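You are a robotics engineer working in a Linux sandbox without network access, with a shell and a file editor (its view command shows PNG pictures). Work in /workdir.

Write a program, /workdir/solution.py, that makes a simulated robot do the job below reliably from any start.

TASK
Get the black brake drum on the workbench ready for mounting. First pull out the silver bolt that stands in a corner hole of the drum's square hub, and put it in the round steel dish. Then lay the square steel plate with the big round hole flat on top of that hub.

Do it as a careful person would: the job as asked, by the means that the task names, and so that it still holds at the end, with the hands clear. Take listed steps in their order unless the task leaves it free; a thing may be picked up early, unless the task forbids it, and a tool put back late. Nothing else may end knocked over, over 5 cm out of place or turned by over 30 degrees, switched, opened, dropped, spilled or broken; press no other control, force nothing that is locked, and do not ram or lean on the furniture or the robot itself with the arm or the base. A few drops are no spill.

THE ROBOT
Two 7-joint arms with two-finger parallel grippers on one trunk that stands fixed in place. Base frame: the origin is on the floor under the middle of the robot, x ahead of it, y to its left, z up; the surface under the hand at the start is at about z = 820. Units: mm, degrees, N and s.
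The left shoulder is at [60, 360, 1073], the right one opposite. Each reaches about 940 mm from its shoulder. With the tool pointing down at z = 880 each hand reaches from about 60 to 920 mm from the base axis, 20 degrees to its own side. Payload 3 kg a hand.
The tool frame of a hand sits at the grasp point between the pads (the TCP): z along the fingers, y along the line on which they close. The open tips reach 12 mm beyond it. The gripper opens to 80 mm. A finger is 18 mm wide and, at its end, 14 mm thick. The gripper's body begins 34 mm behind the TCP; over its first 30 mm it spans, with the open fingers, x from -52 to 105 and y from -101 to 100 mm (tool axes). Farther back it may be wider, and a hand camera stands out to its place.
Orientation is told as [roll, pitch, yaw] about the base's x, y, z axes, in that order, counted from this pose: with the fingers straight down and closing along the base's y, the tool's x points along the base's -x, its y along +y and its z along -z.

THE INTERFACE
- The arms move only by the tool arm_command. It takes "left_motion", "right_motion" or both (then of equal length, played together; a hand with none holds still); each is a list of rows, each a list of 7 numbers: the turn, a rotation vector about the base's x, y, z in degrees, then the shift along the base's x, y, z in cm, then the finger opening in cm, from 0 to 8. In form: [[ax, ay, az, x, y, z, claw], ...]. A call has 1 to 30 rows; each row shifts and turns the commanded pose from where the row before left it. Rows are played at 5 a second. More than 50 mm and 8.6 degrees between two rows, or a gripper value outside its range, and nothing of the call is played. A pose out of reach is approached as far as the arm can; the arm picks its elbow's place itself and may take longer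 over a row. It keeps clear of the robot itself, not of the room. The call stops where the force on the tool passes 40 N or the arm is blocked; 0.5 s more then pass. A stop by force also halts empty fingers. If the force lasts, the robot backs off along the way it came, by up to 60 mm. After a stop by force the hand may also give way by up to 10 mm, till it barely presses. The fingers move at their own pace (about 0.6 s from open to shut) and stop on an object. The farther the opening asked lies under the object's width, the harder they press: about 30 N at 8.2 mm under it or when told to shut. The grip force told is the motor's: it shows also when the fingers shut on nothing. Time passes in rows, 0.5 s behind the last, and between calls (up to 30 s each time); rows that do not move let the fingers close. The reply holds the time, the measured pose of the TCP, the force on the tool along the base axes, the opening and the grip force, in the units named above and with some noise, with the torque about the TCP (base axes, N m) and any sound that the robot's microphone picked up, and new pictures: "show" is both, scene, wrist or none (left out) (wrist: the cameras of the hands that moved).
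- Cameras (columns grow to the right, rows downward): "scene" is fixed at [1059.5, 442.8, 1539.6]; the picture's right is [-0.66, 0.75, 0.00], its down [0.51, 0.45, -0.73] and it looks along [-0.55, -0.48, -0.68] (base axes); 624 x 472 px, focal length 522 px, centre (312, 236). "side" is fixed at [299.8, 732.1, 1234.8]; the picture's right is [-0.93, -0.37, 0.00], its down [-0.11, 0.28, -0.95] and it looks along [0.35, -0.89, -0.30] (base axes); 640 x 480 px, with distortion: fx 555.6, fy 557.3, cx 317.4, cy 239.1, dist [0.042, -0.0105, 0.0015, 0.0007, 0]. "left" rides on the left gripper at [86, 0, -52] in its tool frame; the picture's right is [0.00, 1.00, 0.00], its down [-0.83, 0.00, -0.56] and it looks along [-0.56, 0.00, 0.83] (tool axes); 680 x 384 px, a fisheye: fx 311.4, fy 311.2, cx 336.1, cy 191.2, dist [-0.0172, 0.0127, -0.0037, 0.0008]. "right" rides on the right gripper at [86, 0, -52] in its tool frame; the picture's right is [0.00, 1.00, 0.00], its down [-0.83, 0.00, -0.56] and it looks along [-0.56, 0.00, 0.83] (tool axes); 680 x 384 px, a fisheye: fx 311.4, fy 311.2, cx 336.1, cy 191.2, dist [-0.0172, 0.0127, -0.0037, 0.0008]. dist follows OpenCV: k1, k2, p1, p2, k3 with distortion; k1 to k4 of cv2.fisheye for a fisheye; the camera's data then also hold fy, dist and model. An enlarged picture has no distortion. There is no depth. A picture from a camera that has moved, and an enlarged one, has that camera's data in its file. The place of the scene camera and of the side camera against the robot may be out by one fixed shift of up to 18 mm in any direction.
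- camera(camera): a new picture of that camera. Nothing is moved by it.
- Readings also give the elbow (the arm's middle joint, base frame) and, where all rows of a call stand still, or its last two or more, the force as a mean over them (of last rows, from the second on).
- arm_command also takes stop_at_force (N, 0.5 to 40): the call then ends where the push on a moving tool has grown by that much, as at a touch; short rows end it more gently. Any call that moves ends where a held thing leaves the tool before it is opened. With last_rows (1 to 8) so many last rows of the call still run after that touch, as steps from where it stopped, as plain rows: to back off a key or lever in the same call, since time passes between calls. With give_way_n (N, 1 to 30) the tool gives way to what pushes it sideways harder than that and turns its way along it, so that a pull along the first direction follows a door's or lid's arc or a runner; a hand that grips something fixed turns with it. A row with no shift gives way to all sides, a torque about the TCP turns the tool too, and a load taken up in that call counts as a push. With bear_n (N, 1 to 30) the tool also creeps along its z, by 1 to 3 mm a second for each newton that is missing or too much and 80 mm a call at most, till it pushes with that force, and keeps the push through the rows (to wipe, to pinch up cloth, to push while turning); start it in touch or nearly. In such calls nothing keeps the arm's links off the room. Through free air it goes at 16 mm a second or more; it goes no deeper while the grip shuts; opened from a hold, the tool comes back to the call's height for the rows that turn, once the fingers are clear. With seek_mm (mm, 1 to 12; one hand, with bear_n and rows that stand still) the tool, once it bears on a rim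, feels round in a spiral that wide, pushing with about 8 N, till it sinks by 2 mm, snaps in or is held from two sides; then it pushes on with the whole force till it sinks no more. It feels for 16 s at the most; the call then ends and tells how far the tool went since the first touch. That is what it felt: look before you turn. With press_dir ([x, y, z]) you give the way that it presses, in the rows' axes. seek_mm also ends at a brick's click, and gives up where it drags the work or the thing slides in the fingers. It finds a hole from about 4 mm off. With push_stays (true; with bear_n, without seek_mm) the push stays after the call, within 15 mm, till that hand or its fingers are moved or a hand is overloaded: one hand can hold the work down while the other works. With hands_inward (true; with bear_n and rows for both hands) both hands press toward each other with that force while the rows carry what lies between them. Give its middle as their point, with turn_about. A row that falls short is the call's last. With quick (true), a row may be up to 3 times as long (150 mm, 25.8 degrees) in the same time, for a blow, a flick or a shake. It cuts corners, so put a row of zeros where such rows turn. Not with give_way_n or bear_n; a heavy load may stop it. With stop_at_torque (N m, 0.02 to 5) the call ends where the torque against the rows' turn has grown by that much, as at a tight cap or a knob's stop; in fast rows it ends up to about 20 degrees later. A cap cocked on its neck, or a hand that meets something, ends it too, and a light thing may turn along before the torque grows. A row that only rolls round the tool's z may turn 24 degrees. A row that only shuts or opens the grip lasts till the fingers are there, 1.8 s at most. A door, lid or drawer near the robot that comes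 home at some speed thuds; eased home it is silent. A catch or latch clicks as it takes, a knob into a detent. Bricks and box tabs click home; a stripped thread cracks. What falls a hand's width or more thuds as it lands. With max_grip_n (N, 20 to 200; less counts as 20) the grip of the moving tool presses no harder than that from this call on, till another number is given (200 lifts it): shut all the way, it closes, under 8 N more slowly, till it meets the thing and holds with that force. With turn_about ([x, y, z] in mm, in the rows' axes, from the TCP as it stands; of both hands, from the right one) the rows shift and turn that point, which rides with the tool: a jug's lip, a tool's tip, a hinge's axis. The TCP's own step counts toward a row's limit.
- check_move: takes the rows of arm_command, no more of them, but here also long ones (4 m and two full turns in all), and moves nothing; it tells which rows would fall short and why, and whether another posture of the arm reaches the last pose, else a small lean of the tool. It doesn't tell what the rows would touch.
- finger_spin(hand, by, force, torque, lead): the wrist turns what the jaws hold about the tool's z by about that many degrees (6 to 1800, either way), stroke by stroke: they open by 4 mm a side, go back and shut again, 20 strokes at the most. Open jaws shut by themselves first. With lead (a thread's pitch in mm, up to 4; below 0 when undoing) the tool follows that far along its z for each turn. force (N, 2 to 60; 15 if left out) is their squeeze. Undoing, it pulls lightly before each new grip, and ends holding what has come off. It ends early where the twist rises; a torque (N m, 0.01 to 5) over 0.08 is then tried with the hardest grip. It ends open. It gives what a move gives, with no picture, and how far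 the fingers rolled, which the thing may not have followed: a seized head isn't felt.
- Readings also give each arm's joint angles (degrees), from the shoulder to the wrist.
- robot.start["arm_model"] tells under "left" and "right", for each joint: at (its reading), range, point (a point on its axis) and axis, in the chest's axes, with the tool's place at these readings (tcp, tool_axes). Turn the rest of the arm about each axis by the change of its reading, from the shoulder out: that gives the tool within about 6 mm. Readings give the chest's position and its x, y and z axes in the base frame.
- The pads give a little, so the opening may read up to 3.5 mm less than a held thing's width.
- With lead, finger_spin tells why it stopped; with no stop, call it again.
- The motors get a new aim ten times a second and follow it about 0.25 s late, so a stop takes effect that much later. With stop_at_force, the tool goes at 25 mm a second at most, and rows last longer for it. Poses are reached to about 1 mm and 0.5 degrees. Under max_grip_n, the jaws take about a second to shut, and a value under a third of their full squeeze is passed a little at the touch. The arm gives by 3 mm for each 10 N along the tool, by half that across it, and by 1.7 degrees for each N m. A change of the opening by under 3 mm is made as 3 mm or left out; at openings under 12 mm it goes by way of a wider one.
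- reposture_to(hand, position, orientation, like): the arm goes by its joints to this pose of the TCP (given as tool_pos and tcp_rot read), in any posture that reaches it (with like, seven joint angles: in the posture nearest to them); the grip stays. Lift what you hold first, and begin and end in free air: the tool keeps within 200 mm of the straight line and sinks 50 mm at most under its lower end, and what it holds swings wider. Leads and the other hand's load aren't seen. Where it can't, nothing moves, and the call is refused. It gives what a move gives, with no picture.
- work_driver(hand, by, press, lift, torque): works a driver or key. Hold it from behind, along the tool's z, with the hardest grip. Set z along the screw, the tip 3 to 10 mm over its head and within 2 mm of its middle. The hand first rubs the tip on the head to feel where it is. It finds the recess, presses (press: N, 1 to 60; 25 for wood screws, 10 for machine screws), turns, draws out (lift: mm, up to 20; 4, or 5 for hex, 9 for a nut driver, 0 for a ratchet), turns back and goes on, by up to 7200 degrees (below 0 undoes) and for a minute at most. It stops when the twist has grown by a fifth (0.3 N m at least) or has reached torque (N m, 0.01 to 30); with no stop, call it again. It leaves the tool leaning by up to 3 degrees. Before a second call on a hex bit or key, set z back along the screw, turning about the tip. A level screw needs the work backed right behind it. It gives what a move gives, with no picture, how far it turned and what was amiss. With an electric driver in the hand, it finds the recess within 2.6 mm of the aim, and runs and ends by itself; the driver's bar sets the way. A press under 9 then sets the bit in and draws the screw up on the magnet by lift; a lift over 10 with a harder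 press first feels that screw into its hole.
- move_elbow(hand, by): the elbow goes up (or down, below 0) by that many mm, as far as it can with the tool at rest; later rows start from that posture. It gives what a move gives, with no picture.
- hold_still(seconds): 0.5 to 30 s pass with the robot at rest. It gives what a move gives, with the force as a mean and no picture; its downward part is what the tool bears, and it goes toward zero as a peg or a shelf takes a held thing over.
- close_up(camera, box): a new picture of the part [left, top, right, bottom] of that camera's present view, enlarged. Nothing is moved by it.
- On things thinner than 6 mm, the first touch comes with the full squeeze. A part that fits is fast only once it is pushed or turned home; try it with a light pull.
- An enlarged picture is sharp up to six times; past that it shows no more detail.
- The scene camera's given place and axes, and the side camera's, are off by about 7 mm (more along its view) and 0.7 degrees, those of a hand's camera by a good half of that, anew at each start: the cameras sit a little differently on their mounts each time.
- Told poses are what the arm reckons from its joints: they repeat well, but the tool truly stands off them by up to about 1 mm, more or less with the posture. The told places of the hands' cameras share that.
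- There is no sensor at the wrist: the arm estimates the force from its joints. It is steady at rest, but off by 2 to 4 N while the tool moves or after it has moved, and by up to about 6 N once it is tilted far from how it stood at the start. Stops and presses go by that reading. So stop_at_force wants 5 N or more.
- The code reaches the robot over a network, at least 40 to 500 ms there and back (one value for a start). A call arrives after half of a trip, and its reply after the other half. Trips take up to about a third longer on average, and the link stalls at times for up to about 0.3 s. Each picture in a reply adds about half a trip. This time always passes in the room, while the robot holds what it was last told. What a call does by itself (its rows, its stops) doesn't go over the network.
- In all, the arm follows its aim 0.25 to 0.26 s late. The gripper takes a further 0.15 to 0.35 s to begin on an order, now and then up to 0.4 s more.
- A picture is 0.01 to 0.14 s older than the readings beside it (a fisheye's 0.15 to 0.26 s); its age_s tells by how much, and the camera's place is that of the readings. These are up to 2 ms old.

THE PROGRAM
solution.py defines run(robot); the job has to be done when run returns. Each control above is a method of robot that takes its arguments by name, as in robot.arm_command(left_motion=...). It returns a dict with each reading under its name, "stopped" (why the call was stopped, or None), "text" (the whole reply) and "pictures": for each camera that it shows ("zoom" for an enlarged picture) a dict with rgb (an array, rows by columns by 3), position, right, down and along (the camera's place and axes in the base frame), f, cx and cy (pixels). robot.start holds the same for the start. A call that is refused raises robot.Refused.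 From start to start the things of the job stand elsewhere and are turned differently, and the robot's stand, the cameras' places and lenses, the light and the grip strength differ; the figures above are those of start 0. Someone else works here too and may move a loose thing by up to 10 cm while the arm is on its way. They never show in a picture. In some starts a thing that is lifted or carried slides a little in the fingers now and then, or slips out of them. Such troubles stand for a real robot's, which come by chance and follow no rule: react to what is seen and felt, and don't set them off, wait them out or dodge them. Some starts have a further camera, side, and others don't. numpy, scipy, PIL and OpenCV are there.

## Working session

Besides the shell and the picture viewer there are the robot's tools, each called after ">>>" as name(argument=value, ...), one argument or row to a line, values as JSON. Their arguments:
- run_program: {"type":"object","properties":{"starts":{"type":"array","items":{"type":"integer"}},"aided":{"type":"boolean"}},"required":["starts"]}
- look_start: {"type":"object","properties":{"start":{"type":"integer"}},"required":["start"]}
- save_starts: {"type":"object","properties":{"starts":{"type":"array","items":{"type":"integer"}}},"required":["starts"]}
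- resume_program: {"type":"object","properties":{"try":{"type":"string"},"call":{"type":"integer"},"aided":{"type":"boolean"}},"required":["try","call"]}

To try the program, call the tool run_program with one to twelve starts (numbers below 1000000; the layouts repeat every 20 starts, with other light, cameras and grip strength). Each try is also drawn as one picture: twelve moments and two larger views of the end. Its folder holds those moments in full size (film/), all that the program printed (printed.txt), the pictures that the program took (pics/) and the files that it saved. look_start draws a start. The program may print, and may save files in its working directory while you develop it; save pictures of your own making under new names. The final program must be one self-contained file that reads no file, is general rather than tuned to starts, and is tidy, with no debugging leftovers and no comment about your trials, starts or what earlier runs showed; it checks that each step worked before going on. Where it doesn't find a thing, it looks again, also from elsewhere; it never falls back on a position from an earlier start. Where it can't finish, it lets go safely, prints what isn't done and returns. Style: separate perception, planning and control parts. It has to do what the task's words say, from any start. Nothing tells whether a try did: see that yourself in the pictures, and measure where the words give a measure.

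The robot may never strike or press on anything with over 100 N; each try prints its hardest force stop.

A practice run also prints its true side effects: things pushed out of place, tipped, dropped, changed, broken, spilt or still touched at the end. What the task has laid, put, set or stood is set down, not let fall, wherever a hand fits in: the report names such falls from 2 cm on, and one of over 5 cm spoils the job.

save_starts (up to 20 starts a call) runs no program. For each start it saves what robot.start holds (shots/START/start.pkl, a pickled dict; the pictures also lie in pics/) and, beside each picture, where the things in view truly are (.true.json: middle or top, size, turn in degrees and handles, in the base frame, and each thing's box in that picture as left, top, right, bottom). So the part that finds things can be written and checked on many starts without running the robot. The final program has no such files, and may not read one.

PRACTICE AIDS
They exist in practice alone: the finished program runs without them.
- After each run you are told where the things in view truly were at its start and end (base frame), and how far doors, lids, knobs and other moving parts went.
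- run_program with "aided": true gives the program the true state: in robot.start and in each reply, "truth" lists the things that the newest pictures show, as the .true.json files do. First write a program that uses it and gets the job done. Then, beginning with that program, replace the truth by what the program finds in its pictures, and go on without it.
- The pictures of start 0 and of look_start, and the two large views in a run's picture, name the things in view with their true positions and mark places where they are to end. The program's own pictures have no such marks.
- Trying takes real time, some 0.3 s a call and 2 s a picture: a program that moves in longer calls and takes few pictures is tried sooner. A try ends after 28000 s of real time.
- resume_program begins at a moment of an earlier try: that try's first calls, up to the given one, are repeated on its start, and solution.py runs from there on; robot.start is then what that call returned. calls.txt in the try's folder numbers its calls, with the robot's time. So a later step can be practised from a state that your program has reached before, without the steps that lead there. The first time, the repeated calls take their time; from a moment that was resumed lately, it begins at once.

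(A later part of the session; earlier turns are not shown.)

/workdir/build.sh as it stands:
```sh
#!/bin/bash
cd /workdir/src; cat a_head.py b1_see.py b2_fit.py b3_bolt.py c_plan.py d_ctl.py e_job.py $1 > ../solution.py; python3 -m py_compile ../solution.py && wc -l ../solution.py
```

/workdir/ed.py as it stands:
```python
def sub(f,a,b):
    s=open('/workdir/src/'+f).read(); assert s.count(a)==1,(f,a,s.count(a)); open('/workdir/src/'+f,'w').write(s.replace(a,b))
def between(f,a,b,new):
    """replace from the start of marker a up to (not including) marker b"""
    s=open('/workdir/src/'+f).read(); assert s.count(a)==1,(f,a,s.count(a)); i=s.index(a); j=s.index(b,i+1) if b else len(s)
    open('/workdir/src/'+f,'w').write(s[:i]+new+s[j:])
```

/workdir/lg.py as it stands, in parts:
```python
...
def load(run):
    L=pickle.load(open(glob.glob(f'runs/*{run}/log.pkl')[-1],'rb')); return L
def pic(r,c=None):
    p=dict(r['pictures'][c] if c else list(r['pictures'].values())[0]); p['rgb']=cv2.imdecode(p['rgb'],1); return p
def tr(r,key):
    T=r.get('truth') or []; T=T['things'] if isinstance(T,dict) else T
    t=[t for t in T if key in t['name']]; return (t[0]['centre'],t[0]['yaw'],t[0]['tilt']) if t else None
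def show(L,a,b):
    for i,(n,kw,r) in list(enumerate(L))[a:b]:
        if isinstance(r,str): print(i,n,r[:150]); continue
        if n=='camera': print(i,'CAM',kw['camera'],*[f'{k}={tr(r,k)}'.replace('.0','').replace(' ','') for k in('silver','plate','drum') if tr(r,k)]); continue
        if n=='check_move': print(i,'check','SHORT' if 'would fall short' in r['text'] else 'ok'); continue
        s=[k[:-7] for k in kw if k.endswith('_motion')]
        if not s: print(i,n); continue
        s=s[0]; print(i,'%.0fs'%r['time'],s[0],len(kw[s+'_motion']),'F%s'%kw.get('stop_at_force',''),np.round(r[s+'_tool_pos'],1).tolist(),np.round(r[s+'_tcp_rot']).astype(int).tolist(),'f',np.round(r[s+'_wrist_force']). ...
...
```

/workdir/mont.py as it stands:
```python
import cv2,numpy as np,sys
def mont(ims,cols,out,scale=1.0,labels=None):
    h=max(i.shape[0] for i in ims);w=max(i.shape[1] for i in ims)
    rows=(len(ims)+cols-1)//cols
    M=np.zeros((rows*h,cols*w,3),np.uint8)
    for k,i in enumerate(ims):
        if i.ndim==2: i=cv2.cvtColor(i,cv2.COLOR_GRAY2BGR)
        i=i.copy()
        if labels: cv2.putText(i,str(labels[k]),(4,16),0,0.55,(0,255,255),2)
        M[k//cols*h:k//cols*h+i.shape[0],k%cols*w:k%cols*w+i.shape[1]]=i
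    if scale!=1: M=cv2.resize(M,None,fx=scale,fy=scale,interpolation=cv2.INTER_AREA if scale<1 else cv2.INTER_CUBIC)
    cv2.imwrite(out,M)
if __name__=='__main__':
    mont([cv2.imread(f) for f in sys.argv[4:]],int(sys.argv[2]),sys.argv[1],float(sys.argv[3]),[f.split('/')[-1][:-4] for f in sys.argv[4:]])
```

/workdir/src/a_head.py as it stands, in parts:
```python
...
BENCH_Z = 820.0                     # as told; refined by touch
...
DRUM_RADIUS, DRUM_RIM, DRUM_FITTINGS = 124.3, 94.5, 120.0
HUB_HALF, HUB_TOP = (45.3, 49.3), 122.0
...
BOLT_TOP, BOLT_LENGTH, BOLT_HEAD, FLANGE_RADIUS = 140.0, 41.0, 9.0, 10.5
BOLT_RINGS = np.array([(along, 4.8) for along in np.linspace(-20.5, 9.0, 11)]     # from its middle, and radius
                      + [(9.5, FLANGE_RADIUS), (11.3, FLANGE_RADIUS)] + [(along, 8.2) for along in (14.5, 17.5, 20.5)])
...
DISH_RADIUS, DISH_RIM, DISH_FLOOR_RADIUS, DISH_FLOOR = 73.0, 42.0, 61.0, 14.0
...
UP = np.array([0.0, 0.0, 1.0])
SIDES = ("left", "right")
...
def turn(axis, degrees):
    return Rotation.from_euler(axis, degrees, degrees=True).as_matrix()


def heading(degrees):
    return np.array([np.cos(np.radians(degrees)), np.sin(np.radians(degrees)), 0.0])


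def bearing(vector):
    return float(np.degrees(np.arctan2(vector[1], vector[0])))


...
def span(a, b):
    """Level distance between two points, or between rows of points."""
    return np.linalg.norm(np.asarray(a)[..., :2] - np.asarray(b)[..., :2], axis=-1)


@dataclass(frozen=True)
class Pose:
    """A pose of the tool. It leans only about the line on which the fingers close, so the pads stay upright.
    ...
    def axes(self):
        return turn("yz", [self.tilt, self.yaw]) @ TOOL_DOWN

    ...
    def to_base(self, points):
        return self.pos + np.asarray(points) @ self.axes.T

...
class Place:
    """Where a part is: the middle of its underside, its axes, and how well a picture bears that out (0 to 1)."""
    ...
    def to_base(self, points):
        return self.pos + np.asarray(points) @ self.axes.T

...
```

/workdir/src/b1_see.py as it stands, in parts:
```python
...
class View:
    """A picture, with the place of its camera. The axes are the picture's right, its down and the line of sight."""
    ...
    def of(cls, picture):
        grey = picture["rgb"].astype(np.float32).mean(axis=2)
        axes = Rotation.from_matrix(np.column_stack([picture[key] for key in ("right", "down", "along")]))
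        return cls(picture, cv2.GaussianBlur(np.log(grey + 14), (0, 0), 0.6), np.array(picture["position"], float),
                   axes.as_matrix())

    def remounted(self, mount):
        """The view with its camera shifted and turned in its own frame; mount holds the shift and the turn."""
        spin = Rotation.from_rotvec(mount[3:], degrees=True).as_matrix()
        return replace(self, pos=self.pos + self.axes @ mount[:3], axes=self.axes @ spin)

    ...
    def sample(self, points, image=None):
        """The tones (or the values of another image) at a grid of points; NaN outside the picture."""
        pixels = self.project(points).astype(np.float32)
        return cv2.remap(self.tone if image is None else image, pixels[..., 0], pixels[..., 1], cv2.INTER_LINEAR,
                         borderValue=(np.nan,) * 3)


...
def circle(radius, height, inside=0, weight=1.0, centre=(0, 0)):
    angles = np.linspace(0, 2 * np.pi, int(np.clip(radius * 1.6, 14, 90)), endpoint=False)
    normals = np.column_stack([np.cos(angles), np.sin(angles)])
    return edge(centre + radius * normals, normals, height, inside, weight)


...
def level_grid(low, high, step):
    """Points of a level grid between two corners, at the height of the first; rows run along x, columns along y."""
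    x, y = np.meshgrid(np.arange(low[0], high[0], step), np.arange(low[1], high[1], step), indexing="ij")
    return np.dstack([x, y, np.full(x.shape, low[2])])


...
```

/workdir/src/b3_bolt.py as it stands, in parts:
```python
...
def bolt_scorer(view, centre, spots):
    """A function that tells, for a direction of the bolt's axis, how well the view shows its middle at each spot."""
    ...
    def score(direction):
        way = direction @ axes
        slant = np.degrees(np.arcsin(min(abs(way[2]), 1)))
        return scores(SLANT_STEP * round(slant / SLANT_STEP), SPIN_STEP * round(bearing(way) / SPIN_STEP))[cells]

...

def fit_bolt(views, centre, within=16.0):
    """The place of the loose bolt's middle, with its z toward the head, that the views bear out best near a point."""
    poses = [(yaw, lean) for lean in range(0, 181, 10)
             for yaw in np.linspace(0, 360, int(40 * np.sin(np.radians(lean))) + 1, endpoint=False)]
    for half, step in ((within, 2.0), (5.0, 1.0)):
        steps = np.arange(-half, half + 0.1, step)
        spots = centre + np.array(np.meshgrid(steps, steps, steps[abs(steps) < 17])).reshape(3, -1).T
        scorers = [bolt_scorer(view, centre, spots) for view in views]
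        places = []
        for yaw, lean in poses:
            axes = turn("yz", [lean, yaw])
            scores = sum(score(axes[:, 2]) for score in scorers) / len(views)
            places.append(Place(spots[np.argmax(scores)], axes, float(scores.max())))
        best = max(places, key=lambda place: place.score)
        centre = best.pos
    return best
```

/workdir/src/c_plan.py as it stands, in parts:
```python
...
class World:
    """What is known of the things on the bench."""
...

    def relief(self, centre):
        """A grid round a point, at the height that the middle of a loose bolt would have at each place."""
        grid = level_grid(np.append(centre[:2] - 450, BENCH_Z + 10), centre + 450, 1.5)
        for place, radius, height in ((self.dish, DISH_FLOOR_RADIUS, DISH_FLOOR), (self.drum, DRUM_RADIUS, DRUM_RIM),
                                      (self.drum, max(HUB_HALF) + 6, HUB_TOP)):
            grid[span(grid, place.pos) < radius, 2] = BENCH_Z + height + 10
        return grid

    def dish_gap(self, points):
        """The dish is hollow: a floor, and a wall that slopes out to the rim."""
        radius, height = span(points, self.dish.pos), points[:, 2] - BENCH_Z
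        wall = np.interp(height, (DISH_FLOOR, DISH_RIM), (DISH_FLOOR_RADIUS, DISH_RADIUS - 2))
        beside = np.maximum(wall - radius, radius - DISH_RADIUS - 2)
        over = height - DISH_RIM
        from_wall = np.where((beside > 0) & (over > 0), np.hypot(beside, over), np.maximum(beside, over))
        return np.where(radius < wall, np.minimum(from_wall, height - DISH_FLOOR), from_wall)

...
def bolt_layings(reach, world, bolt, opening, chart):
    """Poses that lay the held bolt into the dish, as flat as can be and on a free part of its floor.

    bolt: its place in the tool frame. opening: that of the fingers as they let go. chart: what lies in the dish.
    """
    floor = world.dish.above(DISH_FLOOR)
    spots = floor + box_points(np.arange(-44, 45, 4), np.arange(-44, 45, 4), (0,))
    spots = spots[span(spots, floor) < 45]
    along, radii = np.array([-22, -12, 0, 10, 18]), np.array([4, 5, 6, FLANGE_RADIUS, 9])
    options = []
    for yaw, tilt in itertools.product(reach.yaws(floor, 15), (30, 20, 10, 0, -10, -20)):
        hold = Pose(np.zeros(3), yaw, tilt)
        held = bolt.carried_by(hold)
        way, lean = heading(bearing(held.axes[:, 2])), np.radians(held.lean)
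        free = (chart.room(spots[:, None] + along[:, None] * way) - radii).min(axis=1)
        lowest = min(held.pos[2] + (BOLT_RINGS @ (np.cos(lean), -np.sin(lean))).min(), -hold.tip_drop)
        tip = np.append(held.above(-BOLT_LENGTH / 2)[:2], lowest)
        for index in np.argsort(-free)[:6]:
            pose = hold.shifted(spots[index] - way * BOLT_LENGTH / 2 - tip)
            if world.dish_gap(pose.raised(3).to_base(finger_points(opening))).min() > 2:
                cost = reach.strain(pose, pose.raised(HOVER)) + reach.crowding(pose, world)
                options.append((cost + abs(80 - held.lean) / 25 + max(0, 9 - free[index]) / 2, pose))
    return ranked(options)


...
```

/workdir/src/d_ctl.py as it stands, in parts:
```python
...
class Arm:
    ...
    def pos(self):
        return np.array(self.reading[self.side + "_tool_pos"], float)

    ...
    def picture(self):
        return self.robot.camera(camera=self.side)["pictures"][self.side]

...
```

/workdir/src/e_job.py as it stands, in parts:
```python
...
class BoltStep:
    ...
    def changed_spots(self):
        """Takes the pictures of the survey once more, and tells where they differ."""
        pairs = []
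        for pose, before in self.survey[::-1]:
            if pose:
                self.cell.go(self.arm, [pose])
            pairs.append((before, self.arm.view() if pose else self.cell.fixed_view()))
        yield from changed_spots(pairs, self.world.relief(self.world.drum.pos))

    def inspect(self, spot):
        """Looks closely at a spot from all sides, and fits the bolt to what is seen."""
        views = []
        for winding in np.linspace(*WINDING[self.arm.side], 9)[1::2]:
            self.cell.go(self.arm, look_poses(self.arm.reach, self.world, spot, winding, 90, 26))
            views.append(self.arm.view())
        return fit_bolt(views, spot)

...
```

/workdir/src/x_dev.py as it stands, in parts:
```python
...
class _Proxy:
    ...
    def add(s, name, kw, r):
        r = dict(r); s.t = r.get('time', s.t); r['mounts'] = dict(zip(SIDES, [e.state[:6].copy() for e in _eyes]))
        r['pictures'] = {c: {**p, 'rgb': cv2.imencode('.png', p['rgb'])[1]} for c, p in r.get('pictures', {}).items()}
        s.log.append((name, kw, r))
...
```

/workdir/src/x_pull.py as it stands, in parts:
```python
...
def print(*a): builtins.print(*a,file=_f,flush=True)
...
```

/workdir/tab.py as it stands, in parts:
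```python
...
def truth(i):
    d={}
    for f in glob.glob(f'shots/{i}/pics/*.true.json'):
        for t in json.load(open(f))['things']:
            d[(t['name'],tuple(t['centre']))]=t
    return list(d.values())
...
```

>>> run_program(
  starts=[0,2,3,4,6,8,9,11],
  aided=true,
)

```text
start 0: the program ran to its end; ended at 310 s after 194 calls; force stops 0; side effects: drum right bolt1 was dropped, not set down; silver flange bolt was let fall 7 cm into its place; picture: runs/018_start0/film.png
truly, at the start (base frame, mm): silver flange bolt middle [743.0, 17.0, 939.0], turned -135.0 degrees; steel parts dish middle [587.0, -180.0, 841.0], turned -91.0 degrees; steel setting plate middle [706.0, 215.0, 825.0], turned -34.0 degrees; right brake drum middle [792.0, 14.0, 888.0], turned -135.0 degrees; nut middle [560.0, -197.0, 838.0], turned -56.0 degrees; washer middle [610.0, -212.0, 835.0], turned -96.0 degrees; nut middle [599.0, -181.0, 838.0], turned -26.0 degrees; nut middle [570.0, -153.0, 838.0], turned -86.0 degrees; washer middle [618.0, -155.0, 835.0], turned -96.0 degrees; crumpled paper ball middle [742.0, -391.0, 846.0], turned -135.0 degrees
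truly, at the end (base frame, mm): silver flange bolt middle [609.0, -145.0, 842.0], turned 62.0 degrees; steel parts dish middle [587.0, -180.0, 841.0], turned -91.0 degrees; steel setting plate middle [706.0, 215.0, 825.0], turned -34.0 degrees; right brake drum middle [792.0, 14.0, 888.0], turned -135.0 degrees
[42 64s] DROP at [ 628 -139  981.] share 0.75
[44 67s] Trouble: test drop.
[84 126s] spot [ 594 -146  844.] bolt [ 611 -159  841.] lean 120 score 0.38
[93 144s] grasp [-10   0  10.] [-0.9  0   0.5] tilt 0 open 28 dz 4.5 w 0.0
[93 144s] Trouble: the fingers missed the bolt.
[133 205s] spot [ 590 -144  844.] bolt [ 595 -145  842.] lean 80 score 0.28
[142 227s] blocked 10.6
[152 240s] blocked 7.7
[162 257s] blocked 5.2
[171 270s] grasp [10 -2  8.] [-0.3 -1  -0.2] tilt 0 open 55 dz -0.2 w 41.0
[192 304s] new area 712.75

start 2: the program ran to its end; ended at 592 s after 338 calls; force stops 1, the hardest at 40 N; side effects: drum right bolt1 was dropped, not set down; silver flange bolt was let fall 15 cm into its place; picture: runs/018_start2/film.png
truly, at the start (base frame, mm): silver flange bolt middle [708.0, -89.0, 939.0], turned -135.0 degrees; steel parts dish middle [504.0, -182.0, 841.0], turned -162.0 degrees; steel setting plate middle [663.0, 197.0, 825.0], turned 66.0 degrees; right brake drum middle [757.0, -92.0, 888.0], turned -135.0 degrees; nut middle [507.0, -193.0, 838.0], turned -97.0 degrees; washer middle [481.0, -214.0, 835.0], turned -167.0 degrees; nut middle [479.0, -162.0, 838.0], turned -127.0 degrees; washer middle [538.0, -203.0, 835.0], turned -167.0 degrees; nut middle [524.0, -157.0, 838.0], turned -157.0 degrees
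truly, at the end (base frame, mm): silver flange bolt middle [603.0, -92.0, 828.0], turned -43.0 degrees; steel parts dish middle [504.0, -182.0, 841.0], turned -162.0 degrees; steel setting plate middle [663.0, 197.0, 825.0], turned 66.0 degrees; right brake drum middle [757.0, -92.0, 888.0], turned -135.0 degrees
[42 73s] DROP at [ 641 -122 1002.] share 0.34
[44 76s] Trouble: test drop.
[83 140s] spot [603 -99 830.] bolt [602 -92 828.] lean 80 score 0.43
[83 140s] Trouble: the right arm has no way to where it is needed.
[123 212s] spot [603 -99 830.] bolt [602 -92 828.] lean 70 score 0.46
[133 228s] grasp [-0  1 13.] [ 0.2 -0.9 -0.3] tilt 40 open 61 dz 16.9 w 0.0
[133 228s] Trouble: the fingers missed the bolt.
[173 298s] spot [604 -95 830.] bolt [602 -93 827.] lean 80 score 0.41
[173 298s] Trouble: the right arm has no way to where it is needed.
[213 368s] spot [603 -98 830.] bolt [602 -92 828.] lean 80 score 0.44
[213 368s] Trouble: the right arm has no way to where it is needed.
[253 438s] spot [604 -95 830.] bolt [601 -92 830.] lean 80 score 0.41
[253 438s] Trouble: the right arm has no way to where it is needed.
[293 508s] spot [603 -96 830.] bolt [602 -92 829.] lean 80 score 0.47
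[293 508s] Trouble: the right arm has no way to where it is needed.
[333 578s] spot [604 -93 830.] bolt [601 -92 829.] lean 80 score 0.47
[333 578s] Trouble: the right arm has no way to where it is needed.
[335 582s] Not done: the bolt is not in the dish.
[335 582s] Not done: the plate does not lie flat on the hub.

start 3: the program ran to its end; ended at 208 s after 113 calls; force stops 0; side effects: none; picture: runs/018_start3/film.png
truly, at the start (base frame, mm): silver flange bolt middle [725.0, 99.0, 939.0], turned 41.0 degrees; steel parts dish middle [610.0, -292.0, 841.0], turned 102.0 degrees; steel setting plate middle [892.0, 365.0, 825.0], turned -91.0 degrees; right brake drum middle [676.0, 105.0, 888.0], turned 41.0 degrees; nut middle [633.0, -269.0, 838.0], turned 137.0 degrees; nut middle [598.0, -293.0, 838.0], turned 167.0 degrees; washer middle [581.0, -265.0, 835.0], turned 97.0 degrees; nut middle [633.0, -314.0, 838.0], turned 107.0 degrees; washer middle [586.0, -323.0, 835.0], turned 97.0 degrees; crumpled paper ball middle [742.0, -461.0, 846.0], turned -135.0 degrees
truly, at the end (base frame, mm): silver flange bolt middle [640.0, -290.0, 842.0], turned 65.0 degrees; steel parts dish middle [610.0, -292.0, 841.0], turned 102.0 degrees; steel setting plate middle [892.0, 365.0, 825.0], turned -91.0 degrees; right brake drum middle [677.0, 105.0, 888.0], turned 42.0 degrees
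[42 74s] DROP at [ 647 -129  990.] share 0.59
[44 77s] Trouble: test drop.
[83 141s] spot [697 -54 830.] bolt [706 -54 827.] lean 80 score 0.41
[91 162s] grasp [-13  -0  15.] [ 0.8 -0  -0.5] tilt -22 open 39 dz -0.5 w 19.6
[111 203s] new area 870.25

start 4: the program ran to its end; ended at 203 s after 113 calls; force stops 0; side effects: none; picture: runs/018_start4/film.png
truly, at the start (base frame, mm): silver flange bolt middle [710.0, -152.0, 939.0], turned -50.0 degrees; steel parts dish middle [394.0, -18.0, 841.0], turned 133.0 degrees; steel setting plate middle [897.0, 306.0, 825.0], turned -118.0 degrees; right brake drum middle [718.0, -104.0, 888.0], turned -50.0 degrees; crumpled paper ball middle [706.0, -426.0, 846.0], turned -135.0 degrees; nut middle [425.0, -25.0, 838.0], turned 138.0 degrees; washer middle [389.0, -57.0, 835.0], turned 128.0 degrees; nut middle [384.0, -25.0, 838.0], turned -162.0 degrees; nut middle [401.0, 14.0, 838.0], turned 168.0 degrees; washer middle [355.0, -10.0, 835.0], turned 128.0 degrees
truly, at the end (base frame, mm): silver flange bolt middle [378.0, 18.0, 842.0], turned 33.0 degrees; steel parts dish middle [394.0, -18.0, 841.0], turned 133.0 degrees; steel setting plate middle [897.0, 306.0, 825.0], turned -118.0 degrees; right brake drum middle [718.0, -104.0, 888.0], turned -50.0 degrees
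[42 77s] DROP at [451 -18 975.] share 0.89
[44 80s] Trouble: test drop.
[83 142s] spot [506   9 830.] bolt [508  10 828.] lean 80 score 0.47
[93 169s] grasp [5 0 6.] [ 1 -0  0.] tilt 12 open 28 dz 2.7 w 7.7
[111 198s] new area 1071.75

start 6: the program ran to its end; ended at 198 s after 133 calls; force stops 0; side effects: none; picture: runs/018_start6/film.png
truly, at the start (base frame, mm): silver flange bolt middle [669.0, 321.0, 939.0], turned 1.0 degrees; steel parts dish middle [552.0, 111.0, 841.0], turned -149.0 degrees; steel setting plate middle [367.0, 502.0, 825.0], turned 23.0 degrees; right brake drum middle [636.0, 357.0, 888.0], turned 1.0 degrees; washer middle [537.0, 74.0, 835.0], turned -154.0 degrees; nut middle [557.0, 100.0, 838.0], turned -84.0 degrees; nut middle [523.0, 125.0, 838.0], turned -114.0 degrees; washer middle [590.0, 98.0, 835.0], turned -154.0 degrees; nut middle [566.0, 140.0, 838.0], turned -144.0 degrees; sponge middle [560.0, 630.0, 836.0]
truly, at the end (base frame, mm): silver flange bolt middle [516.0, 99.0, 842.0], turned -79.0 degrees; steel parts dish middle [552.0, 111.0, 841.0], turned -149.0 degrees; steel setting plate middle [367.0, 502.0, 825.0], turned 23.0 degrees; right brake drum middle [637.0, 357.0, 888.0], turned 1.0 degrees
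[42 62s] DROP at [578 107 974.] share 0.90
[44 64s] Trouble: test drop.
[84 121s] spot [540 116 844.] bolt [538 110 840.] lean 70 score 0.32
[92 136s] blocked 7.5
[101 147s] blocked 8.6
[112 160s] grasp [-22  -0  11.] [ 0.9 -0  -0.3] tilt 0 open 39 dz 4.5 w 13.8
[131 194s] new area 862.75

start 8: the program ran to its end; ended at 224 s after 150 calls; force stops 1, the hardest at 40 N; side effects: none; picture: runs/018_start8/film.png
truly, at the start (base frame, mm): silver flange bolt middle [794.0, -101.0, 939.0], turned -46.0 degrees; steel parts dish middle [482.0, -92.0, 841.0], turned 175.0 degrees; steel setting plate middle [928.0, 474.0, 825.0], turned -143.0 degrees; right brake drum middle [798.0, -52.0, 888.0], turned -45.0 degrees; washer middle [505.0, -124.0, 835.0], turned 170.0 degrees; nut middle [510.0, -76.0, 838.0], turned -180.0 degrees; nut middle [480.0, -104.0, 838.0], turned -120.0 degrees; washer middle [448.0, -112.0, 835.0], turned 170.0 degrees; nut middle [467.0, -64.0, 838.0], turned -150.0 degrees; crumpled paper ball middle [706.0, -426.0, 846.0], turned -135.0 degrees
truly, at the end (base frame, mm): silver flange bolt middle [505.0, -94.0, 842.0], turned -73.0 degrees; steel parts dish middle [482.0, -92.0, 841.0], turned 175.0 degrees; steel setting plate middle [928.0, 474.0, 825.0], turned -143.0 degrees; right brake drum middle [798.0, -52.0, 888.0], turned -45.0 degrees
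[43 60s] Trouble: the bolt has slipped out.
[68 90s] spot [ 796 -100  948.] bolt [ 795 -100  953.] lean 0 score 0.57
[77 110s] grasp [ 2 -0 15.] [-0.2  0  -1 ] tilt -12 open 39 dz 2.4 w 19.6
[80 116s] DROP at [ 684  -92 1003.] share 0.37
[82 118s] Trouble: test drop.
[121 170s] spot [664 -98 830.] bolt [ 658 -101  843.] lean 0 score 0.30
[128 182s] grasp [-10  -0  15.] [ 0.4  0  -0.9] tilt 25 open 39 dz -2.4 w 19.9
[148 220s] new area 816.5

start 9: the program ran to its end; ended at 175 s after 113 calls; force stops 0; side effects: none; picture: runs/018_start9/film.png
truly, at the start (base frame, mm): silver flange bolt middle [662.0, -101.0, 939.0], turned -152.0 degrees; steel parts dish middle [357.0, -103.0, 841.0], turned -92.0 degrees; steel setting plate middle [336.0, 136.0, 825.0], turned 94.0 degrees; right brake drum middle [708.0, -118.0, 888.0], turned -152.0 degrees; sponge middle [560.0, 180.0, 836.0]; yellow flange bolt middle [612.0, 315.0, 840.0], turned 21.0 degrees; yellow flange bolt middle [600.0, 350.0, 840.0], turned -16.0 degrees; crumpled paper ball middle [801.0, -352.0, 846.0], turned -90.0 degrees; yellow flange bolt middle [612.0, 385.0, 840.0], turned -53.0 degrees; washer middle [388.0, -79.0, 835.0], turned -97.0 degrees; yellow flange bolt middle [600.0, 420.0, 840.0], turned -90.0 degrees; nut middle [340.0, -76.0, 838.0], turned -87.0 degrees; nut middle [369.0, -104.0, 838.0], turned -27.0 degrees; washer middle [379.0, -136.0, 835.0], turned -97.0 degrees
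truly, at the end (base frame, mm): silver flange bolt middle [312.0, -111.0, 842.0], turned -2.0 degrees; steel parts dish middle [355.0, -103.0, 841.0], turned -93.0 degrees; steel setting plate middle [336.0, 136.0, 825.0], turned 94.0 degrees; right brake drum middle [708.0, -118.0, 888.0], turned -152.0 degrees
[42 66s] DROP at [412 -93 976.] share 0.84
[44 69s] Trouble: test drop.
[83 124s] spot [498 -29 830.] bolt [500 -29 816.] lean 60 score 0.31
[92 141s] grasp [10 -6 15.] [-0.6  0.6 -0.5] tilt 0 open 44 dz 2.6 w 19.4
[111 171s] new area 880.5

start 11: the program ran to its end; ended at 186 s after 118 calls; force stops 1, the hardest at 40 N; side effects: none; picture: runs/018_start11/film.png
truly, at the start (base frame, mm): silver flange bolt middle [551.0, 269.0, 939.0], turned -87.0 degrees; steel parts dish middle [317.0, 64.0, 841.0], turned 7.0 degrees; steel setting plate middle [295.0, 550.0, 825.0], turned -44.0 degrees; right brake drum middle [586.0, 304.0, 888.0], turned -87.0 degrees; sponge middle [560.0, 630.0, 836.0]; washer middle [346.0, 91.0, 835.0], turned 2.0 degrees; nut middle [338.0, 40.0, 838.0], turned 42.0 degrees; nut middle [317.0, 76.0, 838.0], turned 72.0 degrees; nut middle [293.0, 43.0, 838.0], turned 12.0 degrees; washer middle [288.0, 91.0, 835.0], turned 2.0 degrees
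truly, at the end (base frame, mm): silver flange bolt middle [324.0, 42.0, 842.0], turned 110.0 degrees; steel parts dish middle [317.0, 64.0, 841.0], turned 7.0 degrees; steel setting plate middle [295.0, 550.0, 825.0], turned -44.0 degrees; right brake drum middle [586.0, 304.0, 888.0], turned -87.0 degrees
[43 63s] DROP at [435 144 992.] share 0.57
[45 65s] Trouble: test drop.
[85 126s] spot [423 171 830.] bolt [420 166 828.] lean 80 score 0.46
[94 141s] grasp [-0 -0  7.] [ 0   1  -0.2] tilt 12 open 61 dz -0.1 w 41.4
[116 182s] new area 699.5
```

```bash
cd /workdir && python3 lg.py 018_start0 165 194 4
```

```text
165 260s l 1 F [596.8, -145.3, 914.1] [0, 0, -108] f [0, 0, 0] w 54.8 
166 262s l 3 F [591.8, -154.5, 914.2] [0, 0, -123] f [2, 0, 0] w 54.8 
167 262s l 1 F [591.8, -154.6, 904.0] [0, 0, -123] f [0, 1, 0] w 54.8 
168 263s l 1 F [591.7, -154.5, 904.0] [0, 0, -123] f [0, 1, 0] w 54.8 
169 264s l 3 F [591.6, -154.7, 880.4] [0, 0, -123] f [0, 0, 1] w 54.8 
170 268s l 17 F6.0 [592.2, -154.9, 849.4] [0, 0, -123] f [-2, 0, 5] w 54.8 
171 270s l 1 F [592.1, -154.7, 849.4] [0, 0, -123] f [3, 0, 5] w 41.0 
172 272s l 6 F10.0 [591.8, -154.2, 858.7] [0, 0, -123] f [1, 0, -1] w 41.0 
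173 274s l 6 F [591.9, -154.9, 904.3] [0, 0, -123] f [1, 1, -1] w 41.0 
174 check ok
175 275s l 1 F [591.9, -154.7, 913.6] [0, 0, -123] f [1, 0, -1] w 41.0 
176 279s l 18 F [602.7, -194.5, 967.8] [0, 0, -46] f [0, 0, 0] w 41.0 
177 CAM left silver=([598,-190,961],136,79) plate=([706,215,825],-34,0) drum=([792,14,888],-135,0)
178 check ok
179 284s l 18 F [607.3, -150.3, 913.8] [0, 0, -120] f [0, 0, 1] w 41.0 
180 285s l 1 F [607.0, -149.9, 904.6] [0, 0, -120] f [0, 0, 1] w 41.0 
181 CAM left silver=([610,-145,897],62,79) plate=([706,215,825],-34,0) drum=([792,14,888],-135,0)
182 292s l 28 F6.0 [607.0, -150.4, 849.5] [0, 0, -121] f [0, 1, 4] w 41.0 
183 293s l 2 F6.0 [606.9, -150.7, 849.5] [0, 0, -121] f [1, 1, 1] w 41.0 stopped in row 2 (left hand): the force on the tool changed by as much as was asked; the commanded pose now li
184 294s l 2 F6.0 [606.5, -150.1, 849.4] [0, 0, -120] f [1, 0, 5] w 41.0 
185 CAM left silver=([609,-145,842],62,79) plate=([706,215,825],-34,0) drum=([792,14,888],-135,0)
186 296s l 1 F [606.3, -150.1, 849.3] [0, 0, -120] f [0, 1, 0] w 52.0 
187 298s l 7 F [605.5, -149.3, 900.5] [0, 0, -120] f [1, 0, -1] w 52.0 
188 299s l 1 F [605.5, -149.4, 900.4] [0, 0, -120] f [1, 1, -1] w 80.0 
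189 check ok
190 300s l 1 F [606.0, -149.8, 910.2] [0, 0, -120] f [1, 0, 0] w 80.0 
191 304s l 15 F [601.8, -194.7, 968.6] [0, 0, -46] f [2, 2, 0] w 80.0 
192 CAM left silver=([609,-145,842],62,79) plate=([706,215,825],-34,0) drum=([792,14,888],-135,0)
193 check ok
```

View /workdir/v/m.png

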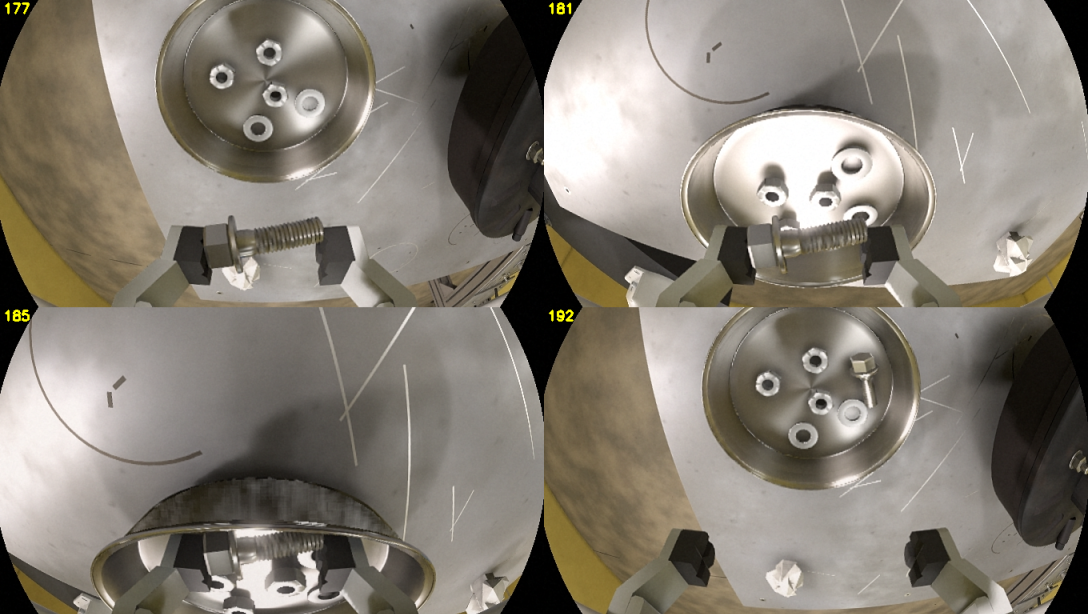

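```bash
cd /workdir && cat t11.py | head -60; cat tab.py | head -30
```

```text
exec(''.join(open('src/'+f).read() for f in ('a_head.py','b1_see.py','b2_fit.py','b3_bolt.py','c_plan.py')))
from lg import *
from mont import mont
import time,re
def eye_of(L):
    eye=Eye()
    for i,(n,kw,r) in enumerate(L[:34]):
        if n=='camera' and kw['camera']!='scene' and tr(r,'silver') and tr(r,'silver')[2]<3 and tr(r,'drum'):
            c,yaw,_=tr(r,'drum'); d=eye.find(pic(r),DRUM,np.array([*c[:2],820.]),30)
    return eye
def draw(v,b,c,half=45):
    sight=c-v.pos; axes=Rotation.align_vectors([sight],[UP])[0].as_matrix(); k=2.5
    g=c+level_grid((-half,-half,0),(half,half),1/k)@axes.T
    im=np.nan_to_num(v.sample(g,v.picture['rgb'].astype(np.float32))).astype(np.uint8)[...,::-1].copy()
    for s,r in BOLT_RINGS[[0,11,15]]:
        P=(b.to_base(circle(r,s).points)-v.pos)@axes; P=(P[:,:2]/P[:,2:]*np.linalg.norm(sight)+half)*k
        for p in P: cv2.circle(im,(int(p[1]),int(p[0])),1,(0,0,255),-1)
    return im
if __name__=='__main__':
  out=[]; lab=[]; rng=np.random.default_rng(0)
  for run in sorted(glob.glob('runs/015_*')):
    L=load(run[5:]); eye=eye_of(L)
    for m in re.finditer(r'\[(\d+) \d+s\] LIES \[(.*?)\] (\d+)',open(run+'/printed.txt').read()):
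        i=int(m[1]); c=np.array(eval(m[2]),float)
        C=[k for k,(n,kw,r) in enumerate(L) if n=='camera' and kw['camera']!='scene']
        V=[eye.view(pic(L[k][2])) for k in [k for k in C if k<i][-3:]+[k for k in C if k>i][:2]]
        V=[v for v in V if np.isfinite(v.sample(c[None,None])).all()]
        t=time.time(); b=fit_bolt(V,c+rng.normal(0,6,3)); 
        print(run[9:],len(V),'%.2f'%b.score,(b.pos-c).round(),'lean %.0f true %s'%(b.lean,m[3]),'%.1fs'%(time.time()-t))
        out+=[draw(v,b,c) for v in (V[0],V[-1])]; lab+=[run[9:],'%.2f'%b.score]
  mont(out,8,'v/m.png',1.0,lab)
import pickle,json,glob,sys
import numpy as np
def truth(i):
    d={}
    for f in glob.glob(f'shots/{i}/pics/*.true.json'):
        for t in json.load(open(f))['things']:
            d[(t['name'],tuple(t['centre']))]=t
    return list(d.values())
if __name__=='__main__':
  for i in range(20):
    s=pickle.load(open(f'shots/{i}/start.pkl','rb'))
    print('==',i,list(s['pictures']),s['left_tool_pos'],s['right_tool_pos'],s['left_tcp_rot'],s['chest position'],s['pictures']['scene']['position'],s['pictures']['scene']['f'],s['pictures']['scene']['rgb'].shape,s['pictures']['left']['rgb'].shape,s['pictures']['left']['f'])
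    for t in truth(i):
        if t['name'] in('nut','washer'): continue
        print('   ',t['name'][-8:],t['centre'],t.get('size'),t.get('yaw'),t.get('foot_top_z'))
    print('    small',[t['name'][0] for t in truth(i) if t['name'] in('nut','washer')])
```

```bash
cd /workdir && cat > h.py <<'E'
exec(''.join(open('/workdir/src/'+f).read() for f in ('a_head.py','b1_see.py','b2_fit.py','b3_bolt.py','c_plan.py')))
from lg import *
from mont import mont
import time,re,os
def draw(v,b,c,half=45,k=2.0):
    sight=c-v.pos; axes=Rotation.align_vectors([sight],[UP])[0].as_matrix()
    g=c+level_grid((-half,-half,0),(half,half),1/k)@axes.T
    im=np.nan_to_num(v.sample(g,v.picture['rgb'].astype(np.float32))).astype(np.uint8)[...,::-1].copy()
    for s,r in BOLT_RINGS[[0,11,15]]:
        P=(b.to_base(circle(r,s).points)-v.pos)@axes; P=(P[:,:2]/P[:,2:]*np.linalg.norm(sight)+half)*k
        for p in P: cv2.circle(im,(int(p[1]),int(p[0])),1,(0,0,255),-1)
    return im
def last_truth(L,i,key):
    for k in range(i,-1,-1):
        if not isinstance(L[k][2],str):
            t=tr(L[k][2],key)
            if t: return t
def world_at(L,i):
    d,s=last_truth(L,i,'drum'),last_truth(L,i,'dish')
    return World(Place(np.array([*d[0][:2],820.]),turn('z',d[1])),Place(np.array([*s[0][:2],820.])))
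def inspections(pattern):
    for run in sorted(glob.glob('runs/'+pattern)):
        txt=open(run+'/printed.txt').read()
        if 'spot' not in txt: continue
        L=load(run[5:])
        C=[k for k,(n,kw,r) in enumerate(L) if n=='camera' and kw['camera'] in SIDES]
        for m in re.finditer(r'\[(\d+) \d+s\] spot \[(.*?)\]',txt):
            i=int(m[1]); spot=np.array(m[2].split(),float)
            K=[k for k in C if k<=i][-4:]; side=L[K[0]][1]['camera']
            V=[View.of(pic(L[k][2])).remounted(L[k][2]['mounts'][side]) for k in K]
            yield run[5:].replace('start',''),i,L,side,V,spot,last_truth(L,i,'silver'),world_at(L,i)
E
cat > t13.py <<'E'
from h import *
out=[];lab=[];seen=set()
for pat in sys.argv[1:]:
  for run,i,L,side,V,spot,T,W in inspections(pat):
    c=np.array(T[0],float)
    if (run,tuple(c)) in seen: continue
    seen.add((run,tuple(c)))
    t=time.time(); b=fit_bolt(V,spot) 
    print(run,i,'spot err',(spot-c).round(),'fit err',(b.pos-c).round(),'lean %.0f yaw %.0f true %s %s'%(b.lean,bearing(b.axes[:,2]),T[2],T[1]),'%.2f %.1fs'%(b.score,time.time()-t))
    out+=[draw(v,b,c) for v in (V[0],V[2])]; lab+=[run,'%d'%i]
mont(out,8,'v/m.png',1.0,lab)
E
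python3 t13.py '017*' '018*'
```

```text
017_13 64 spot err [ -4. -17.  -1.] fit err [-1. -1.  2.] lean 80 yaw 72 true 74 -35.0 0.43 2.1s
017_13 108 spot err [-4. -9. -8.] fit err [-1. -3. -1.] lean 40 yaw 69 true 32 -64.0 0.43 0.4s
017_17 86 spot err [ 6. 19.  2.] fit err [1. 1. 2.] lean 80 yaw -45 true 79 38.0 0.42 0.3s
017_17 136 spot err [ 3. 15.  2.] fit err [1. 0. 1.] lean 80 yaw -45 true 79 38.0 0.41 0.3s
017_32 83 spot err [ 6. 14. -3.] fit err [0. 0. 2.] lean 80 yaw 72 true 79 168.0 0.51 0.3s
018_0 84 spot err [1. 3. 2.] fit err [ 18. -10.  -1.] lean 120 yaw -31 true 79 63.0 0.38 0.3s
018_0 133 spot err [-3.  4.  2.] fit err [2. 3. 0.] lean 80 yaw 162 true 79 61.0 0.28 0.3s
018_11 85 spot err [2. 6. 2.] fit err [-1.  1.  0.] lean 80 yaw 117 true 79 20.0 0.46 0.3s
018_2 83 spot err [ 0. -7.  2.] fit err [-1.  0.  0.] lean 80 yaw 63 true 79 -43.0 0.42 0.4s
018_3 83 spot err [-9. -1.  2.] fit err [ 0. -1.  3.] lean 80 yaw -117 true 79 -43.0 0.40 0.4s
018_4 83 spot err [-3.  0.  2.] fit err [-1.  0.  1.] lean 80 yaw 180 true 79 -47.0 0.44 0.4s
018_6 84 spot err [1. 6. 2.] fit err [-1.  0. -2.] lean 70 yaw -161 true 79 100.0 0.32 0.3s
018_8 68 spot err [ 1.  0. -4.] fit err [0. 0. 1.] lean 0 yaw 0 true 0 -22.0 0.59 0.3s
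018_8 121 spot err [  5.   3. -10.] fit err [-1.  0.  2.] lean 0 yaw 0 true 0 -15.0 0.29 0.3s
018_9 83 spot err [-4. -4.  2.] fit err [ -1.  -4. -10.] lean 70 yaw -114 true 79 144.0 0.31 0.3s
```

View /workdir/v/m.png

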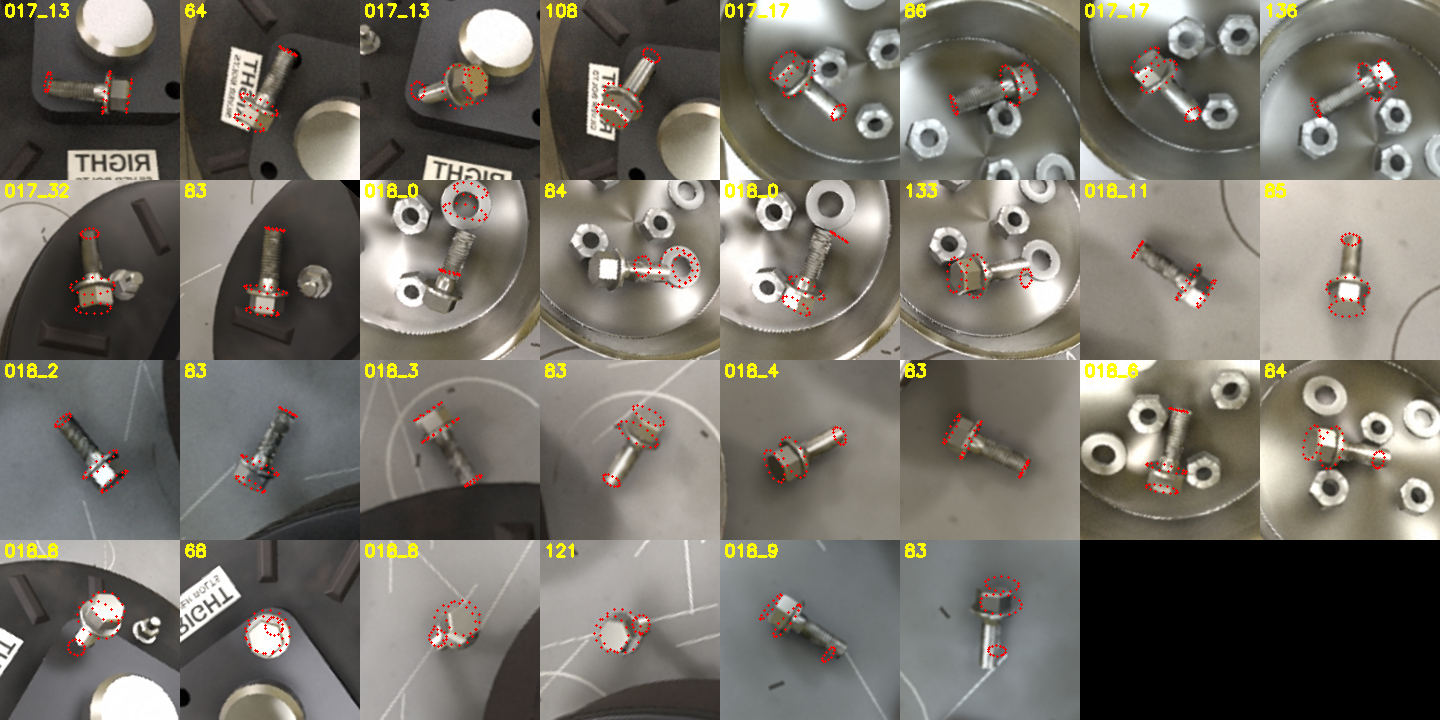

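```bash
cd /workdir && python3 - <<'E'
import tab
print([t for t in tab.truth(0) if 'silver' in t['name']][0])
from ed import *
between('b3_bolt.py','def fit_bolt',None,'''def fit_bolt(views, centre, floor):
    """The place of the loose bolt's middle, with its z toward the head, that the views bear out best near a point.

    floor: a function that tells the height of the surface under points. A bolt that rests on it is likelier.
    """
    poses = [(yaw, lean) for lean in range(0, 181, 10)
             for yaw in np.linspace(0, 360, int(40 * np.sin(np.radians(lean))) + 1, endpoint=False)]
    for half, step in ((20.0, 2.0), (5.0, 1.0)):
        steps = np.arange(-half, half + 0.1, step)
        spots = centre + np.array(np.meshgrid(steps, steps, steps)).reshape(3, -1).T
        heights = spots[:, 2] - floor(spots)
        scorers = [bolt_scorer(view, centre, spots) for view in views]
        places = []
        for yaw, lean in poses:
            axes = turn("yz", [lean, yaw])
            scores = sum(score(axes[:, 2]) for score in scorers) / len(views)
            scores -= 0.012 * np.clip(abs(heights - bolt_drop(lean)) - 2, 0, 8)
            places.append(Place(spots[np.argmax(scores)], axes, float(scores.max())))
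        best = max(places, key=lambda place: place.score)
        centre = best.pos
    return best


''')
sub('a_head.py','''@dataclass(frozen=True)
class Pose:''','''def bolt_drop(lean):
    """How far the lowest point of the bolt lies under its middle, when it leans that much from upright."""
    return float((BOLT_RINGS @ (-np.cos(np.radians(lean)), np.sin(np.radians(lean)))).max())


@dataclass(frozen=True)
class Pose:''')
between('c_plan.py','    def relief(self','    def dish_gap','''    def floor(self, points):
        """The height of the surface on which a small thing would rest at each point."""
        heights = np.full(points.shape[:-1], BENCH_Z)
        for place, radius, height in ((self.dish, DISH_FLOOR_RADIUS, DISH_FLOOR), (self.drum, DRUM_RADIUS, DRUM_RIM),
                                      (self.drum, max(HUB_HALF) + 6, HUB_TOP)):
            heights[span(points, place.pos) < radius] = BENCH_Z + height
        return heights

    def relief(self):
        """A grid round the drum, at the height that the middle of a loose bolt would have at each place."""
        grid = level_grid(self.drum.pos - 450, self.drum.pos + 450, 1.5)
        grid[..., 2] = self.floor(grid) + FLANGE_RADIUS
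        return grid

''')
sub('c_plan.py','''        way, lean = heading(bearing(held.axes[:, 2])), np.radians(held.lean)
''','''        way = heading(bearing(held.axes[:, 2]))
''')
sub('c_plan.py','held.pos[2] + (BOLT_RINGS @ (np.cos(lean), -np.sin(lean))).min()','held.pos[2] - bolt_drop(held.lean)')
sub('e_job.py','self.world.relief(self.world.drum.pos)','self.world.relief()')
sub('e_job.py','return fit_bolt(views, spot)','return fit_bolt(views, spot, self.world.floor)')
E
sed -i 's/fit_bolt(V,spot)/fit_bolt(V,spot,W.floor)/' t13.py; python3 t13.py '017*' '018*'
```

```text
{'name': 'silver flange bolt', 'centre': [743.0, 17.0, 939.0], 'size': [21.0, 21.0, 41.0], 'yaw': -135.0, 'tilt': 0, 'foot_top_z': [919.0, 960.0], 'box': [182, 246, 196, 262]}
017_13 64 spot err [ -4. -17.  -1.] fit err [-1. -1.  2.] lean 80 yaw 72 true 74 -35.0 0.43 2.3s
017_13 108 spot err [-4. -9. -8.] fit err [ 1. -1.  3.] lean 30 yaw 54 true 32 -64.0 0.41 0.4s
017_17 86 spot err [ 6. 19.  2.] fit err [1. 0. 2.] lean 80 yaw -45 true 79 38.0 0.44 0.4s
017_17 136 spot err [ 3. 15.  2.] fit err [1. 0. 1.] lean 80 yaw -45 true 79 38.0 0.41 0.4s
017_32 83 spot err [ 6. 14. -3.] fit err [ 0. -1.  1.] lean 80 yaw 72 true 79 168.0 0.46 0.4s
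018_0 84 spot err [1. 3. 2.] fit err [2. 1. 2.] lean 90 yaw 158 true 79 63.0 0.34 0.4s
018_0 133 spot err [-3.  4.  2.] fit err [2. 3. 0.] lean 80 yaw 162 true 79 61.0 0.28 0.4s
018_11 85 spot err [2. 6. 2.] fit err [-1.  1.  1.] lean 80 yaw 117 true 79 20.0 0.46 0.4s
018_2 83 spot err [ 0. -7.  2.] fit err [-1.  0.  0.] lean 80 yaw 63 true 79 -43.0 0.42 0.4s
018_3 83 spot err [-9. -1.  2.] fit err [0. 0. 0.] lean 80 yaw -117 true 79 -43.0 0.42 0.3s
018_4 83 spot err [-3.  0.  2.] fit err [0. 0. 0.] lean 80 yaw 180 true 79 -47.0 0.43 0.4s
018_6 84 spot err [1. 6. 2.] fit err [0. 1. 0.] lean 80 yaw -162 true 79 100.0 0.31 0.4s
018_8 68 spot err [ 1.  0. -4.] fit err [0. 0. 1.] lean 0 yaw 0 true 0 -22.0 0.50 0.3s
018_8 121 spot err [  5.   3. -10.] fit err [-1.  0.  2.] lean 0 yaw 0 true 0 -15.0 0.29 0.3s
018_9 83 spot err [-4. -4.  2.] fit err [ 2. -1. -1.] lean 80 yaw -117 true 79 144.0 0.34 0.4s
```

```bash
cd /workdir && python3 - <<'E'
from h import *
L=load('018_start2')
ims=[pic(L[k][2])['rgb'][...,::-1] for k in (74,77,80,83)]
mont(ims,2,'v/m.png',1.0,[74,77,80,83])
show(L,122,134)
E
ls runs/018_start2/film
```

```text
122 212s r 15 F [559.0, -103.6, 932.4] [0, 15, -175] f [2, 1, 1] w 80.0 
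123 CAM right silver=([603,-92,828],-43,79) plate=([663,197,825],66,0) drum=([757,-92,888],-135,0)
124 check ok
125 215s r 1 F [558.8, -103.8, 939.8] [0, 15, -175] f [0, 1, 0] w 80.0 
126 217s r 8 F [594.9, -88.5, 940.4] [0, 40, 156] f [1, 1, 1] w 80.0 
127 219s r 2 F [595.2, -88.8, 891.1] [0, 40, 156] f [0, 0, 2] w 80.0 
128 220s r 1 F [595.1, -88.4, 890.5] [0, 40, 156] f [0, 0, 1] w 61.0 
129 222s r 3 F [595.2, -88.0, 867.0] [0, 40, 156] f [-1, 1, 3] w 61.0 
130 224s r 17 F6.0 [594.9, -87.9, 854.6] [0, 40, 156] f [0, 1, 4] w 60.9 stopped in row 9 (right hand): the force on the tool changed by as much as was asked; the commanded pose now l
131 226s r 10 F6.0 [595.3, -87.9, 854.0] [0, 40, 156] f [1, 1, 4] w 60.9 stopped in row 4 (right hand): the force on the tool changed by as much as was asked; the commanded pose now l
132 227s r 1 F [595.3, -88.2, 855.1] [0, 40, 156] f [1, 0, 2] w 61.0 
133 228s r 1 F [595.4, -88.2, 855.2] [0, 40, 156] f [1, 0, 2] w 0.0 
00_0s.png
01_16s.png
02_61s.png
03_85s.png
04_119s.png
05_170s.png
06_202s.png
07_277s.png
08_348s.png
09_418s.png
10_557s.png
11_592s.png
```

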